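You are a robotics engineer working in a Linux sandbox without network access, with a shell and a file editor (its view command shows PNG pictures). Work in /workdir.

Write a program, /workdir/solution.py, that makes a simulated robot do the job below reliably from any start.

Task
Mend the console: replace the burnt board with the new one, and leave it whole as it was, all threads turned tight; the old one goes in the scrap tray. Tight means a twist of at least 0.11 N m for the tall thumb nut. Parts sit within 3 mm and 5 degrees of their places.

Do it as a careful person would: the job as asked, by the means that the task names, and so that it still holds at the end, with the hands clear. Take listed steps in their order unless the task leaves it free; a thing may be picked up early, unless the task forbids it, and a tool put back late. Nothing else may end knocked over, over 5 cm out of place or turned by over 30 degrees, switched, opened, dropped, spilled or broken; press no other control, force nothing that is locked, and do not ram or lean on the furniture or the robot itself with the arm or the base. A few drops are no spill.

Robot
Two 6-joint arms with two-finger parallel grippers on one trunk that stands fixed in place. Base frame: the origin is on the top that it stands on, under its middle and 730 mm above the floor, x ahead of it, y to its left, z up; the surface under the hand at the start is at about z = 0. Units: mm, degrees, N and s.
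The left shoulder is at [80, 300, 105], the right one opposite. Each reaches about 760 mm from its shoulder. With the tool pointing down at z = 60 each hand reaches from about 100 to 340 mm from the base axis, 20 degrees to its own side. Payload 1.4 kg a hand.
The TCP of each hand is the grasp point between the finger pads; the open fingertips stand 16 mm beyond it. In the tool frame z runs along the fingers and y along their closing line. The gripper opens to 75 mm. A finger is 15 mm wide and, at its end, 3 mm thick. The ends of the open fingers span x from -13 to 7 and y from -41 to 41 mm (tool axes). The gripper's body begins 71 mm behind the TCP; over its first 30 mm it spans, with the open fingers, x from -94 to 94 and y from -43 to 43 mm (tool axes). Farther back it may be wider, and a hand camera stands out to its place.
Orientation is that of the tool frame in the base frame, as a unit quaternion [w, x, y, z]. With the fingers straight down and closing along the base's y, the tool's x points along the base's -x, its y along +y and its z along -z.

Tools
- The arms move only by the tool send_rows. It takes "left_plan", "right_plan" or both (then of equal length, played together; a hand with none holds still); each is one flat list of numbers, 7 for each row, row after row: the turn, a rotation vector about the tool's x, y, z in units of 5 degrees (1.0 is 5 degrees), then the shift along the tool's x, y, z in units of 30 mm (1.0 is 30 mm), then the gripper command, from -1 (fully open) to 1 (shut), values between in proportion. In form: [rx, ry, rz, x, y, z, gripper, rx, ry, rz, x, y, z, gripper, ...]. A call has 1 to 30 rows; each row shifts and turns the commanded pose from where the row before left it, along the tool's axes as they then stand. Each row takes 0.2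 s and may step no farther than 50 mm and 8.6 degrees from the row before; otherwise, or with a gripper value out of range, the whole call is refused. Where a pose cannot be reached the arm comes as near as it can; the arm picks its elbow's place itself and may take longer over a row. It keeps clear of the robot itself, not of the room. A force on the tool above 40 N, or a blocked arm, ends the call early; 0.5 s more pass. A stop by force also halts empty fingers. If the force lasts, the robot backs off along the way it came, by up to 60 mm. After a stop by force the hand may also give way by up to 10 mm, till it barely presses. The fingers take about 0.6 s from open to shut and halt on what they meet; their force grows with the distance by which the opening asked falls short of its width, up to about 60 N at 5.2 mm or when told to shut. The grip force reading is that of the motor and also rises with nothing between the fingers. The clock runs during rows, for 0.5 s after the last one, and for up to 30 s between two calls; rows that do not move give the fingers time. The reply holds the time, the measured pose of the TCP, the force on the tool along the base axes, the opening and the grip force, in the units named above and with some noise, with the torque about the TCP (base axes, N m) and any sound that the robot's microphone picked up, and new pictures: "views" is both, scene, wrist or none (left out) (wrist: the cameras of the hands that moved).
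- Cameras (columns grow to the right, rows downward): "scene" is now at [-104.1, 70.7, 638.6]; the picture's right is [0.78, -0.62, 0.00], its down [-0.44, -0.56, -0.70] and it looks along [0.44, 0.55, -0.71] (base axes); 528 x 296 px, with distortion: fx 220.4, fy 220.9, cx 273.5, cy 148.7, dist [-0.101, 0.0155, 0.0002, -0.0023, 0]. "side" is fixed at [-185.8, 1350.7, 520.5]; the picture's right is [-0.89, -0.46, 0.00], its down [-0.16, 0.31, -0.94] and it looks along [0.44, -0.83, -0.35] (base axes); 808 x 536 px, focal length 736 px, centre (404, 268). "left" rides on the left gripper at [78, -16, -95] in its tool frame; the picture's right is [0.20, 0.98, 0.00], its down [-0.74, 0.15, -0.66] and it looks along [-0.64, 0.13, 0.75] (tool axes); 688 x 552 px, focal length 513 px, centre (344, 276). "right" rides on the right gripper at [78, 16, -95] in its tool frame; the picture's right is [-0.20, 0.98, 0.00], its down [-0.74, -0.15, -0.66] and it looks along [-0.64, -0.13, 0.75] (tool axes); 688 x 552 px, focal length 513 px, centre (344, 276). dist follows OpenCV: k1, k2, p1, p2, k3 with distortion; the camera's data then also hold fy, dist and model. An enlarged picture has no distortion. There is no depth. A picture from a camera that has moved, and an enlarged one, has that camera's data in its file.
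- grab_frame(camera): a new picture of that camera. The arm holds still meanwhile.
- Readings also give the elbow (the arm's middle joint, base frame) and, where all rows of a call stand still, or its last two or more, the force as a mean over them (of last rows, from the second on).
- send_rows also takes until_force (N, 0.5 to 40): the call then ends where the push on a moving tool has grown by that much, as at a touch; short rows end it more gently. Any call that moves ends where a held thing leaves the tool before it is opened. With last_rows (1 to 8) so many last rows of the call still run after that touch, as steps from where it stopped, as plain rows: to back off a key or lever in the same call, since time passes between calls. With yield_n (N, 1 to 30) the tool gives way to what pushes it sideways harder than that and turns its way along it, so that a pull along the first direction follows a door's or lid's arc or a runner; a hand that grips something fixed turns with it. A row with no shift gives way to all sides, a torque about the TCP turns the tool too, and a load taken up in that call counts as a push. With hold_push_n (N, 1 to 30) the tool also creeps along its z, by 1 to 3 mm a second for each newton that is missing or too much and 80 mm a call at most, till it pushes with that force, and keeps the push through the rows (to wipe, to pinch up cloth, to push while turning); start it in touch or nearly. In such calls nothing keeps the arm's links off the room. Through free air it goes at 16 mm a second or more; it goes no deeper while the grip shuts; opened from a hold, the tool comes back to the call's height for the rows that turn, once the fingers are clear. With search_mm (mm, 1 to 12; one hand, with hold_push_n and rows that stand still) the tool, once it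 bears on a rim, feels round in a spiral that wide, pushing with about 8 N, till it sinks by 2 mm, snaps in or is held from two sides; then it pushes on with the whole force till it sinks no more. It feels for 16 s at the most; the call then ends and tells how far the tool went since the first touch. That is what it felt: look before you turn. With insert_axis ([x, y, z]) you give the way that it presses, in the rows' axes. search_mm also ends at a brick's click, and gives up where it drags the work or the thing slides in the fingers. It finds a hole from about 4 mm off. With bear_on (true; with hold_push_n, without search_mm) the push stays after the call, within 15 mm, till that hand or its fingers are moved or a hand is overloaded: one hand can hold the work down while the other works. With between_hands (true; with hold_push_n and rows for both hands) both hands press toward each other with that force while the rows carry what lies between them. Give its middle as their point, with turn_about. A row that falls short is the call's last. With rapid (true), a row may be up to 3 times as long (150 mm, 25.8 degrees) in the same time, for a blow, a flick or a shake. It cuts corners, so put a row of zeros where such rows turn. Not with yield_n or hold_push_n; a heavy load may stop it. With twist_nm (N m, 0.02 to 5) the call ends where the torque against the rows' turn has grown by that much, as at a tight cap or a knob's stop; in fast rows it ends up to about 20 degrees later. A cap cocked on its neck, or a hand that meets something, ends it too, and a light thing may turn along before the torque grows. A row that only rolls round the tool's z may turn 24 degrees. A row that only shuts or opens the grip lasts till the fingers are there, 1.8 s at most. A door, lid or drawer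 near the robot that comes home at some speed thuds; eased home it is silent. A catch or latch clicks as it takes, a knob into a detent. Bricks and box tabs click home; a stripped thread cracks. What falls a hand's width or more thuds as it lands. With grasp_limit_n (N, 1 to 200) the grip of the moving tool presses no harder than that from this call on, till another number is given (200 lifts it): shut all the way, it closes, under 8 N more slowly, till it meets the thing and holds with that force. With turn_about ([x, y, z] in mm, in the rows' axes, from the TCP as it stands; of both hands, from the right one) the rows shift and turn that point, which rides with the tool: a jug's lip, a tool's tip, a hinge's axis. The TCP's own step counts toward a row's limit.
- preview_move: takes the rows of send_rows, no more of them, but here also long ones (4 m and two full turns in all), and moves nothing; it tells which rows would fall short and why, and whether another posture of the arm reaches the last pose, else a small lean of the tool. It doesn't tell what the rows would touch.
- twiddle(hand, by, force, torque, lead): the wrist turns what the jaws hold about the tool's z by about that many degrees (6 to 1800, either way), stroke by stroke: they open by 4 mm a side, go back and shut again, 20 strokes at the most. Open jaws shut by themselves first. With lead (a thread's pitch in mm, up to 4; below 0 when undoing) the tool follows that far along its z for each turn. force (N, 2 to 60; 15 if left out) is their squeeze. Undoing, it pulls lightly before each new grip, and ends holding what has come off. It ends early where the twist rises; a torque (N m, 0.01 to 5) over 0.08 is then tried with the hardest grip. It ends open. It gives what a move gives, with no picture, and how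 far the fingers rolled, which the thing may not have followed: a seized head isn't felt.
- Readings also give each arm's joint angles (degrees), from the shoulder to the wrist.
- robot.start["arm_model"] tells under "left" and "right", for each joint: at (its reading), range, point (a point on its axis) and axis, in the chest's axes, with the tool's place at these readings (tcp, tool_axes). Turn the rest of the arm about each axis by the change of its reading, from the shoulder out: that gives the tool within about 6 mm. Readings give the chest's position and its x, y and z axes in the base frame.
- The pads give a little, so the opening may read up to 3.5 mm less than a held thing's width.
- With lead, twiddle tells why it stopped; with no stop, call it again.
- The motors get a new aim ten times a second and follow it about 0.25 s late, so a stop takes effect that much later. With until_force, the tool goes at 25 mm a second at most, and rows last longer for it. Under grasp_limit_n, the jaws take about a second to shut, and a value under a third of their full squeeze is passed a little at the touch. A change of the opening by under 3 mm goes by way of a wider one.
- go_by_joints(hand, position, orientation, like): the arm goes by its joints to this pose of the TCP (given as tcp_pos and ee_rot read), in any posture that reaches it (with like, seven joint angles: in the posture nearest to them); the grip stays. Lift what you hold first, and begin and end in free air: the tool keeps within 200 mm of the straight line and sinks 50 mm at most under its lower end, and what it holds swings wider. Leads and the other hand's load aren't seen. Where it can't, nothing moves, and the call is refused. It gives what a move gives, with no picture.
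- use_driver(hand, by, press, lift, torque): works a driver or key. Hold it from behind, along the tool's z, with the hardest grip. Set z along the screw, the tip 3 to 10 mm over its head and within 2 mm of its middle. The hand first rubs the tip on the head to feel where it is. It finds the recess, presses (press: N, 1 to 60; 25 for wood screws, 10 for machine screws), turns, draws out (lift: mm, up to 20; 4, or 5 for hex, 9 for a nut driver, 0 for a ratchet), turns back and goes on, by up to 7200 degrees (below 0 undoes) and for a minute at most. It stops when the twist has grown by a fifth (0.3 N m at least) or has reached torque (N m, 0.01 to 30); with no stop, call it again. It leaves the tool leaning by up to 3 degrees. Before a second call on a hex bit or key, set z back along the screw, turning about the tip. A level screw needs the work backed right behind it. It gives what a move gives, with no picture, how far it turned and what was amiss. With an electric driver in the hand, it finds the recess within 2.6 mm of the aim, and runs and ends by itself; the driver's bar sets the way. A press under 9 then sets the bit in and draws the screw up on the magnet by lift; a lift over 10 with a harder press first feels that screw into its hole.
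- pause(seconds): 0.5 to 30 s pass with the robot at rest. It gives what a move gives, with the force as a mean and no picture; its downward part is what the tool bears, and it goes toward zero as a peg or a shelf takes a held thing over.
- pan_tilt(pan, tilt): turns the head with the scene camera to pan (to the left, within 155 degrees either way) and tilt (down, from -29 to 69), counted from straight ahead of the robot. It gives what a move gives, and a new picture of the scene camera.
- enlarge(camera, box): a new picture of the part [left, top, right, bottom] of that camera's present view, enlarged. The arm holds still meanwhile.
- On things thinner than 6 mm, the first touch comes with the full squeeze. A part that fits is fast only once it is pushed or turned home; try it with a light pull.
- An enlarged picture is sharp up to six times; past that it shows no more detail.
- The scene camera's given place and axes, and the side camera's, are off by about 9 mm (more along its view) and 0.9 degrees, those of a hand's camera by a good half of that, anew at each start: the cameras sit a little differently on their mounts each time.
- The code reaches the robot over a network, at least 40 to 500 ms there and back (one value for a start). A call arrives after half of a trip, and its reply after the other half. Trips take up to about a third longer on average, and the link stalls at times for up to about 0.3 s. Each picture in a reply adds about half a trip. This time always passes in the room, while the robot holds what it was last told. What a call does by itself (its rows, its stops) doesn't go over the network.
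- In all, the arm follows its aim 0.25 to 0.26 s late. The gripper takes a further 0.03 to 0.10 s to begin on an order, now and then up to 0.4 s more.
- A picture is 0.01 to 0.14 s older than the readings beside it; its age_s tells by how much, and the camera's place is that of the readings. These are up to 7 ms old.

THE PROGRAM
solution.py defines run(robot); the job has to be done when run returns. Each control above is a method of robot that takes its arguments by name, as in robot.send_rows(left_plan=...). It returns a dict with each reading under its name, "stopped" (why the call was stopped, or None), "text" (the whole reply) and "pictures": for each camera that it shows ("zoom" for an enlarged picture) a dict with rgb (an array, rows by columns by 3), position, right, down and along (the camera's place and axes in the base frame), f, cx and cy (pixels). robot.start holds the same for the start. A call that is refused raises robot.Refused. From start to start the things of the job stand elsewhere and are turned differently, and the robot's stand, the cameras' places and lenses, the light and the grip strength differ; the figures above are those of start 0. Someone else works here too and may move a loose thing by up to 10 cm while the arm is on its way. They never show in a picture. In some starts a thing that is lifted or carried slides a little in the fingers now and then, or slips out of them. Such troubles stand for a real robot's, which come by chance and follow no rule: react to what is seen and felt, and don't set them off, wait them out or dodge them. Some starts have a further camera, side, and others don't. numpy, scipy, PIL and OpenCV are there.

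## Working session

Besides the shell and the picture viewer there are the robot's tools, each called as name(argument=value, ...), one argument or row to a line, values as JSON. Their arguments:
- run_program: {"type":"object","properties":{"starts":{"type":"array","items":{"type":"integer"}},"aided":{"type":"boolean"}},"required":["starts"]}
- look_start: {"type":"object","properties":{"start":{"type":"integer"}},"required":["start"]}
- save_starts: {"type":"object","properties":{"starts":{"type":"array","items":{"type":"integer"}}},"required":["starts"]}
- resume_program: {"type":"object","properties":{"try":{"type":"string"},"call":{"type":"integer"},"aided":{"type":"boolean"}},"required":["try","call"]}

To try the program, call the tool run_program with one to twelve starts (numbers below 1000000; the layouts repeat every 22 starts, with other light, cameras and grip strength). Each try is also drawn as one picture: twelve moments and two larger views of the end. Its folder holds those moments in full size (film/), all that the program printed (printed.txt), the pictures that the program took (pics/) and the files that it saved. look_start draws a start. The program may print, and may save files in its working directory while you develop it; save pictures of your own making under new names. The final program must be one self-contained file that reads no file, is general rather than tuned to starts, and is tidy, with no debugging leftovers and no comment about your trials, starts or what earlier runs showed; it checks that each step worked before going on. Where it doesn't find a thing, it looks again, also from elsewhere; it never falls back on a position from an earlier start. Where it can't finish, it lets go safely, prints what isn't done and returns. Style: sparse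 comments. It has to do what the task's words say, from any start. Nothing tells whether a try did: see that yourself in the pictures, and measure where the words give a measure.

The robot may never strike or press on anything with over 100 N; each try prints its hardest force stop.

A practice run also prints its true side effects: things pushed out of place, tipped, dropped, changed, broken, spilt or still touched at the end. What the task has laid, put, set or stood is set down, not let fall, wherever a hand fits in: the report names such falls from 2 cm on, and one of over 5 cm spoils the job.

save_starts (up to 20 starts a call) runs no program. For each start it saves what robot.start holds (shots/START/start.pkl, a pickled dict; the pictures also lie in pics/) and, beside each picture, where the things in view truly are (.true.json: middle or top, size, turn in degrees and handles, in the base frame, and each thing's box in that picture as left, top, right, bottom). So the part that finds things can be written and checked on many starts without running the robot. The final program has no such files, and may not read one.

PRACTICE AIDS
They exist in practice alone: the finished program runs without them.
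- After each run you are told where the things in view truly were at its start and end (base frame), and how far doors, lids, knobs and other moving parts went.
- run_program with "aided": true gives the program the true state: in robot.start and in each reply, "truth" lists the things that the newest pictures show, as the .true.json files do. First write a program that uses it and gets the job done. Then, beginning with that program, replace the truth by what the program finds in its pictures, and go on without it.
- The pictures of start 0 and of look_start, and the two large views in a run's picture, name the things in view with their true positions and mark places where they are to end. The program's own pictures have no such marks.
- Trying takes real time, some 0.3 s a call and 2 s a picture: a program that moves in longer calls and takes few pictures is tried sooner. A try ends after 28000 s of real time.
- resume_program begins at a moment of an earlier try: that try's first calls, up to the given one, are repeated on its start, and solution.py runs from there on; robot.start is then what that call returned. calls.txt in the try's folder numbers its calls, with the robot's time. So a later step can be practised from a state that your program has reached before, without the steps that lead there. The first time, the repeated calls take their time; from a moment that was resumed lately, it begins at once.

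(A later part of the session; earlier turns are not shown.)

View /workdir/view/a.png

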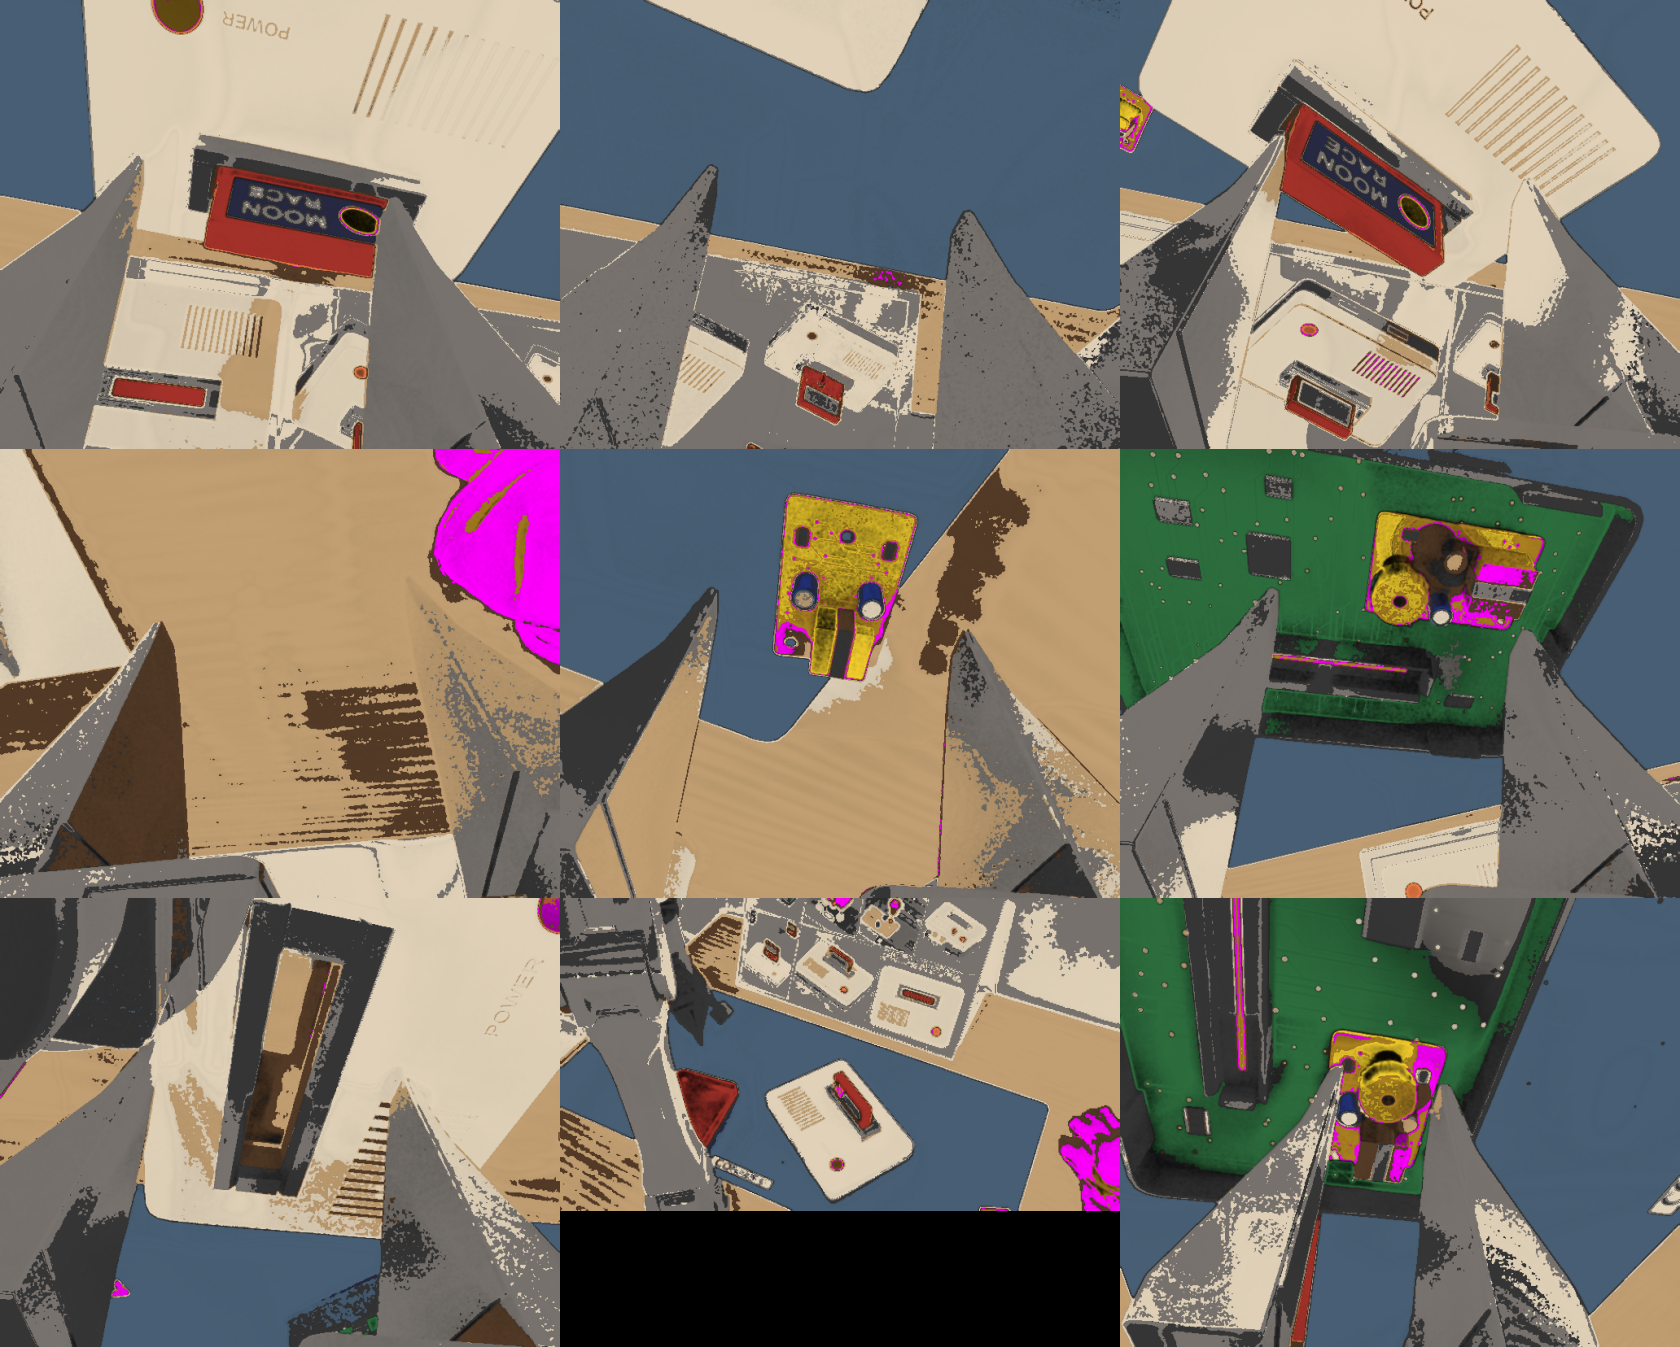

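```bash
cd /workdir; ls; wc -l src/*.py tools/*.py
```

```text
pics
runs
shots
solution.py
src
start0
tools
view
   54 src/00_geo.py
  100 src/10_solids.py
  202 src/20_view.py
   68 src/30_models.py
   98 tools/arm0.py
   41 tools/ba.py
   36 tools/base0.py
   21 tools/base1.py
   93 tools/dev.py
   28 tools/kin.py
   14 tools/pics.py
   19 tools/plot.py
   13 tools/sheet.py
    8 tools/truth.py
   42 tools/vias.py
  837 total
```

```bash
cd /workdir; cat src/00_geo.py src/10_solids.py
```

```text
import cv2
import numpy as np
from scipy.ndimage import distance_transform_edt
from scipy.spatial import ConvexHull
from scipy.spatial.transform import Rotation

inv = np.linalg.inv
norm = np.linalg.norm
DOWN = np.diag([-1.0, 1.0, -1.0, 1.0])


def twist(v):
    """Transform from a shift (mm) and a rotation vector (degrees)."""
    T = np.eye(4)
    T[:3, :3] = Rotation.from_rotvec(np.radians(v[3:])).as_matrix()
    T[:3, 3] = v[:3]
    return T


def untwist(T):
    return np.r_[T[:3, 3], np.degrees(Rotation.from_matrix(T[:3, :3]).as_rotvec())]


def at(x=0.0, y=0.0, z=0.0, yaw=0.0):
    return twist(np.array([x, y, z, 0, 0, yaw], float))


def apply(T, points):
    return np.asarray(points, float) @ T[:3, :3].T + T[:3, 3]


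def gap_between(A, B):
    """Shift and turn, in base axes, that lead from pose A to pose B."""
    return np.r_[B[:3, 3] - A[:3, 3], untwist(B @ inv(A))[3:]]


def yaw_of(T):
    return np.degrees(np.arctan2(T[1, 0], T[0, 0]))


def tilt_of(T):
    return np.degrees(np.arccos(np.clip(T[2, 2], -1, 1)))


def wrap(angle):
    return (angle + 180) % 360 - 180


def level(T):
    return at(*T[:3, 3], yaw_of(T))


def lattice(*ranges):
    return np.stack(np.meshgrid(*ranges, indexing='ij'), -1).reshape(-1, len(ranges))


# Shapes and colours

COLOURS = {
    'mat': (72, 95, 117), 'wood': (195, 160, 115), 'cream': (225, 210, 185), 'red': (165, 50, 42),
    'orange': (235, 122, 69), 'yellow': (243, 206, 45), 'amber': (170, 128, 32), 'green': (45, 110, 62),
    'dark': (55, 54, 54), 'blue': (35, 50, 120), 'navy': (40, 42, 68), 'grey': (120, 115, 110),
    'brown': (85, 60, 40), 'ochre': (190, 125, 55),
}
NAMES = list(COLOURS)
TO_FEATURES = np.array([[0.15, 0.15, 0.15], [0.707, 0, -0.707], [-0.408, 0.816, -0.408]], np.float32)


def features(rgb):
    """A damped log brightness and two log colour ratios."""
    return np.log(np.asarray(rgb, np.float32) + 6) @ TO_FEATURES.T


PALETTE = features(list(COLOURS.values()))
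SHADES = features(np.multiply.outer([0.22, 0.33, 0.48, 0.68, 0.95, 1.3], list(COLOURS.values())))


class Solid:
    """A convex body between two rings of corners."""

    def __init__(self, low, high, colour, edged=True):
        corners = np.r_[low, high]
        self.planes = np.unique(ConvexHull(corners).equations.round(6), axis=0)
        self.middle = corners.mean(0)
        self.radius = norm(corners - self.middle, axis=1).max()
        self.colour, self.corners = NAMES.index(colour), corners
        self.edges = []
        if edged:
            self.edges = [*zip(high, np.roll(high, 1, 0))]
            if norm(high[0] - low[0]) > 0.5:
                self.edges += [*zip(low, high), *zip(low, np.roll(low, 1, 0))]


def ring(x0, x1, y0, y1, z, r=0.0):
    if not r:
        return np.array([[x1, y1, z], [x0, y1, z], [x0, y0, z], [x1, y0, z]], float)
    centres = ring(x0 + r, x1 - r, y0 + r, y1 - r, z)
    angles = np.radians(np.arange(4)[:, None] * 90 + np.linspace(0, 90, 5 if r > 4 else 3))
    return (centres[:, None] + r * np.stack([np.cos(angles), np.sin(angles), 0 * angles], 2)).reshape(-1, 3)


def circle(x, y, r, z):
    angles = np.radians(np.arange(0, 360, 15 if r > 3 else 30))
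    r *= 1.006 if r > 3 else 1.023
    return np.c_[x + r * np.cos(angles), y + r * np.sin(angles), 0 * angles + z]


def box(x0, x1, y0, y1, z0, z1, colour, r=0.0, edged=True):
    return Solid(ring(x0, x1, y0, y1, z0, r), ring(x0, x1, y0, y1, z1, r), colour, edged)


def disc(x, y, r, z0, z1, colour, edged=True):
    return Solid(circle(x, y, r, z0), circle(x, y, r, z1), colour, edged)


class Shape:
    """Solids, the first of which gives the main colour, with sample points along their edges."""

    def __init__(self, solids, spacing=2.0, backdrop='mat'):
        self.solids, self.backdrop = solids, NAMES.index(backdrop)
        self.corners = np.concatenate([s.corners for s in solids])
        samples = []
        for index, solid in enumerate(solids):
            for a, b in solid.edges:
                length = norm(b - a)
                if length > 0.05:
                    n = max(1, round(length / spacing))
                    along = (np.arange(n)[:, None] + 0.5) / n
                    samples.append(np.c_[a + along * (b - a), np.tile([*(b - a) / length, index], (n, 1))])
        samples = np.concatenate(samples)
        self.points, self.tangents, self.owners = samples[:, :3], samples[:, 3:6], samples[:, 6].astype(int)


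def cast(rays, placed):
    """First hits of unit rays from the camera on (shape, pose in the camera) pairs."""
    n = len(rays)
    depth, normal = np.full(n, 1e6), np.zeros((n, 3))
    colour, item, owner = np.full(n, placed[0][0].backdrop), np.full(n, -1), np.full(n, -1)
    for number, (shape, pose) in enumerate(placed):
        eye, ways = inv(pose)[:3, 3], rays @ pose[:3, :3]
        for index, solid in enumerate(shape.solids):
            offset = solid.middle - eye
            near = np.flatnonzero((ways @ offset) ** 2 > offset @ offset - solid.radius ** 2)
            if not len(near):
                continue
            slope = ways[near] @ solid.planes[:, :3].T + 1e-12
            reach = -(solid.planes[:, :3] @ eye + solid.planes[:, 3]) / slope
            entries = np.where(slope < 0, reach, -1e9)
            entry = entries.max(1)
            hit = (entry < np.where(slope > 0, reach, 1e9).min(1)) & (entry > 0) & (entry < depth[near])
            near = near[hit]
            depth[near], colour[near], item[near], owner[near] = entry[hit], solid.colour, number, index
            normal[near] = solid.planes[entries[hit].argmax(1), :3] @ pose[:3, :3].T
    return depth, normal, colour, item, owner
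```

```bash
cd /workdir; cat src/20_view.py src/30_models.py
```

```text
# Seeing

def camera_pose(picture):
    T = np.eye(4)
    T[:3, :3] = Rotation.from_matrix(np.c_[picture['right'], picture['down'], picture['along']]).as_matrix()
    T[:3, 3] = picture['position']
    return T


class View:
    """One picture, white-balanced on the mat, with the camera's pose in the base frame."""

    def __init__(self, picture, pose=None):
        self.rgb, self.f = picture['rgb'], picture['f']
        self.centre = np.array([picture['cx'], picture['cy']]) - 0.5
        self.size = np.array(self.rgb.shape[1::-1])
        self.pose = camera_pose(picture) if pose is None else pose
        self.features = cv2.GaussianBlur(features(self.rgb), (0, 0), 0.9)
        self.hidden = np.zeros(self.rgb.shape[:2], bool)
        self.likeness = self.classify()

    def classify(self):
        flat = self.features.reshape(-1, 3)
        mat = flat[(flat[:, 0] > 1.75) & (flat[:, 1] < -0.1) & (abs(flat[:, 2] - 0.03) < 0.12)]
        tint = np.median(mat, 0) - PALETTE[0] if len(mat) > 0.02 * len(flat) else np.array([0, 0.05, 0])
        flat = flat - (tint * [0, 1, 1]).astype(np.float32)
        cost = np.min([(shade ** 2).sum(1)[:, None] - 2 * shade @ flat.T for shade in SHADES], 0) + (flat ** 2).sum(1)
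        return np.exp((0.75 * cost.min(0) - cost) / 0.025)

    def hide(self, shape, pose, margin=4):
        cover = np.zeros(self.hidden.shape, np.uint8)
        for solid in shape.solids:
            outline = np.clip(self.project(apply(pose, solid.corners)), -9000, 9000).astype(np.int32)
            cv2.fillConvexPoly(cover, cv2.convexHull(outline), 1)
        self.hidden = self.hidden | (cv2.dilate(cover, np.ones((2 * margin + 1,) * 2)) > 0)

    def project(self, points):
        return points[..., :2] / np.maximum(points[..., 2:], 1) * self.f + self.centre

    def rays(self, pixels):
        rays = np.c_[(pixels - self.centre) / self.f, np.ones(len(pixels))]
        return rays / norm(rays, axis=1)[:, None]

    def place(self, pixels):
        """Flat pixel numbers, and whether the picture shows the room there."""
        x, y = pixels[..., 0] + 0.5, pixels[..., 1] + 0.5
        inside = (x > 2) & (x < self.size[0] - 2) & (y > 2) & (y < self.size[1] - 2)
        number = (y.astype(int) * self.size[0] + x.astype(int)) * inside
        return number, inside & ~self.hidden.ravel()[number]

    def shows(self, pixels):
        return self.place(pixels)[1]


class Probes:
    """Points on and around the first placed shape, in its frame, with the colours expected there."""

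    def __init__(self, view, placed, most=40):
        shape, pose = placed[0]
        pixels = np.clip(view.project(apply(pose, shape.corners)), -60, view.size + 60)
        low, high = pixels.min(0), pixels.max(0)
        cell = max(np.sqrt(np.prod(high - low)) / 26, 0.7)
        xs, ys = (np.arange(a - 3.3 * cell, b + 3.3 * cell, cell) for a, b in zip(low, high))
        rays = view.rays(lattice(xs, ys))
        depth, _, colour, item, _ = cast(rays, placed)
        away, (i, j) = distance_transform_edt((item != 0).reshape(len(xs), -1), return_indices=True)
        depth = np.where(item < 0, depth[(i * len(ys) + j).ravel()], depth)
        colour[item < 0] = -1
        index, weights = [], []
        for kind in np.unique(colour):
            group = np.flatnonzero((colour == kind) & (away.ravel() < 3.1))
            if len(group):
                index.append(group[np.linspace(0, len(group) - 1, min(most, len(group))).astype(int)])
                weights.append(np.full(len(index[-1]), len(group) ** 0.6 / len(index[-1])))
        index, weights = np.concatenate(index), np.concatenate(weights)
        self.view, self.weights = view, weights / weights.sum()
        self.points = apply(inv(pose), rays[index] * np.minimum(depth[index], 3000)[:, None])
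        self.around = colour[index] < 0
        self.colours = np.where(self.around, shape.solids[0].colour, colour[index])

    def score(self, points):
        """From 0 to 1 for each set of the points, given in the camera; unseen ones count as 0.4."""
        number, shown = self.view.place(self.view.project(points))
        like = self.view.likeness[self.colours, number]
        return np.where(shown, np.where(self.around, 1 - like, like), 0.4) @ self.weights


def along_with(placed, pose):
    change = pose @ inv(placed[0][1])
    return [(shape, change @ old) for shape, old in placed]


def sweep(view, placed, reach, turn, count=3):
    """The best few poses within reach (mm) and turn (degrees) of the given one, in its own plane."""
    shape, pose = placed[0]
    size = np.ptp(shape.corners[:, :2], axis=0).mean()
    step = size / 11
    shifts = lattice(*[np.arange(-(reach // step), reach // step + 1) * step] * 2, [0.0])
    middles = view.project(apply(pose, shifts))
    shifts = shifts[((middles > -150) & (middles < view.size + 150)).all(1)]
    if not len(shifts):
        return []
    yaws = np.arange(-(turn // 15), turn // 15 + (turn < 180)) * 15
    moves = (shifts @ pose[:3, :3].T)[:, None].astype(np.float32)
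    scores = []
    for yaw in yaws:
        turned = pose @ at(yaw=yaw)
        probes = Probes(view, along_with(placed, turned), 16)
        scores.append(probes.score(apply(turned, probes.points).astype(np.float32) + moves))
    scores, found = np.array(scores), []
    for _ in range(count):
        i, j = np.unravel_index(scores.argmax(), scores.shape)
        if scores[i, j] > 0.42:
            found.append(pose @ at(*shifts[j], yaws[i]))
        scores[np.ix_(abs(wrap(yaws - yaws[i])) < 50, norm(shifts - shifts[j], axis=1) < 0.4 * size)] = 0
    return found


def fit_colours(view, placed, spread):
    """Improves the first shape's pose by sampling; spread says how far it may be off, along its own axes."""
    random, start = np.random.default_rng(0), placed[0][1]
    mean, variance = np.zeros(6), np.eye(6)
    for _ in range(2):
        probes = Probes(view, along_with(placed, start @ twist(mean * spread)))
        for _ in range(5):
            trials = random.multivariate_normal(mean, variance, 300)
            moves = trials * spread
            points = probes.points @ Rotation.from_rotvec(-np.radians(moves[:, 3:])).as_matrix() + moves[:, None, :3]
            scores = probes.score(apply(start, points))
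            best = np.argsort(0.004 * (trials ** 2).sum(1) - scores)[:30]
            mean, variance = trials[best].mean(0), 1.3 * np.cov(trials[best].T) + 0.1 * variance
    return start @ twist(mean * spread), scores[best].mean()


def visible_edges(view, placed):
    """The first shape's edge points that the view should show, each with the colour step across it."""
    shape, pose = placed[0]
    points = apply(pose, shape.points)
    pixels = view.project(points)
    ahead = view.project(points + 0.1 * shape.tangents @ pose[:3, :3].T) - pixels
    keep = np.flatnonzero(view.shows(pixels) & (norm(ahead, axis=1) > 1e-4))
    across = (ahead[keep] / norm(ahead[keep], axis=1)[:, None])[:, ::-1] * [1, -1]
    sides = np.r_[pixels[keep] + 1.5 * across, pixels[keep] - 1.5 * across]
    depth, normal, colour, item, owner = (a.reshape(2, len(keep), *a.shape[1:]) for a in cast(view.rays(sides), placed))
    beyond = depth - norm(points[keep], axis=1)
    own = ((item == 0) & (owner == shape.owners[keep]) & (abs(beyond) < 3)).any(0) & (beyond > -3).all(0)
    up = np.where(item < 0, 1, normal @ view.pose[2, :3])
    shaded = PALETTE[colour] + np.log(0.5 + 0.5 * np.clip(up, 0, 1))[..., None] * [0.45, 0, 0]
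    crease = (colour[0] == colour[1]) & ((normal[0] * normal[1]).sum(1) < 0.5) & (colour[0] != NAMES.index('dark'))
    good = own & ((colour[0] != colour[1]) | crease)
    step = np.where(crease[:, None], 0, shaded[0] - shaded[1])
    return keep[good], across[good], step[good]


def find_edges(view, pixels, across, step, reach):
    """The three strongest fitting edges along each normal: offsets (px) and strengths."""
    offsets = np.arange(-reach - 2, reach + 3)
    line = (pixels[:, None] + offsets[:, None] * across[:, None]).astype(np.float32)
    profile = cv2.remap(view.features, line[..., 0], line[..., 1], cv2.INTER_LINEAR, borderMode=cv2.BORDER_REPLICATE)
    slope = profile[:, 2:] - profile[:, :-2]
    size = norm(step, axis=1)[:, None]
    coloured = np.einsum('nsc,nc->ns', slope, step) / np.maximum(size, 0.3) ** 2
    score = np.where(size > 0, coloured, abs(slope[..., 0]) / 0.4)
    left, mid, right = score[:, :-2], score[:, 1:-1], score[:, 2:]
    peaks = np.where((mid > left) & (mid >= right) & (mid > 0.07) & view.shows(line[:, 2:-2]), mid, 0)
    best = np.argsort(-peaks, 1)[:, :3]
    fine = offsets[2:-2] + (left - right) / np.minimum(2 * (left - 2 * mid + right), -1e-6)
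    return np.take_along_axis(fine, best, 1), np.minimum(np.take_along_axis(peaks, best, 1), 0.35) / 0.35


def pixel_jacobian(view, pose, points):
    """Pixels per mm and degree of a small motion in the points' own frame."""
    x, y, z = apply(pose, points).T
    lens = np.array([[z ** 0, 0 * z, -x / z], [0 * z, z ** 0, -y / z]]).transpose(2, 0, 1)
    shift = view.f / z[:, None, None] * lens @ pose[:3, :3]
    return np.concatenate([shift, np.radians(np.cross(points[:, None], shift))], 2)


def fit_edges(view, placed, spread, expected=None, reaches=(12, 6, 3)):
    """Sharpens the first shape's pose; gives it with the share and the number of its edge points that were met."""
    shape, pose = placed[0]
    expected = pose if expected is None else expected
    stiffness = np.diag(1 / np.square(spread, dtype=float))
    for reach in reaches:
        index, across, step = visible_edges(view, along_with(placed, pose))
        if len(index) < 12:
            return pose, 0.0, 0
        points = shape.points[index]
        origin = view.project(apply(pose, points))
        offsets, strengths = find_edges(view, origin, across, step, reach)
        for scale in np.geomspace(0.6 * reach, max(0.8, 0.2 * reach), 6):
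            misses = offsets - ((view.project(apply(pose, points)) - origin) * across).sum(1)[:, None]
            weights = strengths / (1 + (misses / scale) ** 2) ** 2
            pick = np.arange(len(index)), weights.argmax(1)
            miss, weight = misses[pick], weights[pick] * 0.3 / scale
            J = np.einsum('nk,nkj->nj', across, pixel_jacobian(view, pose, points))
            pull = J.T * weight @ miss - stiffness @ untwist(inv(expected) @ pose)
            pose = pose @ twist(np.linalg.solve(J.T * weight @ J + stiffness, pull))
    met = (abs(miss) < 1.3) & (strengths[pick] > 0)
    return pose, met.mean(), int(met.sum())


# What the things look like, each in its own frame with z = 0 at its foot

def finger_shape(gap):
    sections = [(16, -4.8, 0, 2.7), (-9.75, -26.6, 0.53, 7.26), (-46, -60.4, 3.15, 22.3),
                (-53, -67, 3.3, 25), (-70, -70, 3.3, 27)]
    solids = []
    for side in (-1, 1):
        rings = [ring(back, 7, side * (gap / 2 + inner), side * (gap / 2 + outer), z) for z, back, inner, outer in sections]
        solids += [Solid(rings[k + 1], rings[k], 'dark', edged=k < 2) for k in range(4)]
    return Shape(solids, backdrop='grey')


def base_shape():
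    rims = [ring(-95 + d, 95 - d, -68 + d, 68 - d, z, 11.7 - d) for z in (8.55, 23.3) for d in (0, 3.2)]
    solids = [box(-95, 95, -68, 68, 0, 8.4, 'dark', 11.7), box(-93, 93, -66, 66, 1, 8.55, 'green', 11, edged=False)]
    for k in range(len(rims[0])):
        low, high = (np.array([out[k - 1], out[k], ins[k], ins[k - 1]]) for out, ins in (rims[:2], rims[2:]))
        solids.append(Solid(low, high, 'dark'))
    for s in (-1, 1):
        solids += [box(s * 50, s * 75.6, t * 62.3, t * 64.8, 8.55, 29, 'dark') for t in (-1, 1)]
        solids += [box(s * 89.3, s * 91.8, -6, 6, 8.55, 29, 'dark'),
                   box(-37.9, 37.9, 24 + s * 7.5, 24 + s * 10.7, 8.55, 21.8, 'dark'),
                   box(s * 38.3, s * 41.5, 18, 30, 8.55, 21.8, 'dark')]
    solids += [box(-38.5, 38.5, 16.5, 31.5, 8.55, 11.9, 'dark', edged=False),
               box(-31.5, 31.5, 22.5, 25.5, 11.9, 11.92, 'amber')]
    chips = [(-68.7, -54.9, 39.1, 48.4), (55, 64.8, 43.6, 51.8), (22, 37.8, -31.2, -12.9),
             (55.9, 67.8, -16.8, -7.4), (55.9, 67.8, -38.7, -29.3), (21.5, 30.4, -50.4, -44.2)]
    return Shape(solids + [box(*chip, 8.55, 8.57, 'dark') for chip in chips])


def shell_shape():
    solids = [box(-95, 95, -68, 68, 0, 20, 'cream', 11.5), box(-50, 50, 8, 40, 20, 33.8, 'dark'),
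              disc(62, -38, 9, 20, 20.02, 'orange')]
    bars = [box(x - 1.1, x + 1.1, -52, -14, 20, 20.02, 'dark', edged=x in (-77, -11)) for x in range(-77, -10, 6)]
    return Shape(solids + bars)


def cartridge_shape():
    def on_front(outline, depth, colour):
        flat = outline[:, [0, 2, 1]]
        return Solid(flat - [0, 7, 0], flat - [0, 7 + depth, 0], colour)
    return Shape([box(-38.2, 38.2, -7, 7, 0, 77.8, 'red'), on_front(ring(-31.9, 31.9, 47.4, 74.8, 0), 0.03, 'navy'),
                  on_front(circle(-20.5, 61.3, 8.6, 0), 0.06, 'yellow')])


def board_shape(burnt):
    solids = [box(-30, 30, -20, 20, 0, 1.6, 'amber', 2.4),
              box(-26, -5.8, -14.3, 6, 1.6, 15.6, 'brown' if burnt else 'yellow', 1.5),
              box(-26.3, -5.6, -6.7, -1.45, 1.6, 15.7, 'dark'),
              disc(20, 0, 2.15, 1.6, 1.62, 'mat', edged=not burnt), disc(-24, 14, 2.25, 1.6, 1.62, 'mat', edged=not burnt)]
    for side in (-1, 1):
        sound = side > 0 or not burnt
        solids += [disc(2, 11 * side, 4.3, 1.6, 12.3, 'blue' if sound else 'dark', sound),
                   disc(2, 11 * side, 3.25, 12.3, 12.32, 'grey', sound),
                   box(15.4, 21, 14 * side - 2.2, 14 * side + 2.2, 1.6, 1.64, 'dark', edged=sound)]
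    if burnt:
        solids.append(disc(8, -7, 12, 1.6, 1.61, 'brown', edged=False))
    return Shape(solids, 1.5)


def nut_shape():
    return Shape([disc(0, 0, 9.15, 13, 22, 'amber'), disc(0, 0, 5.7, 0, 13, 'amber'), disc(0, 0, 1.75, 22, 22.02, 'dark')], 1.5)


def tray_shape():
    return Shape([Solid(ring(-63, 63, -47, 47, 0, 11), ring(-65, 65, -50, 50, 22, 12), 'red')], 3)
```

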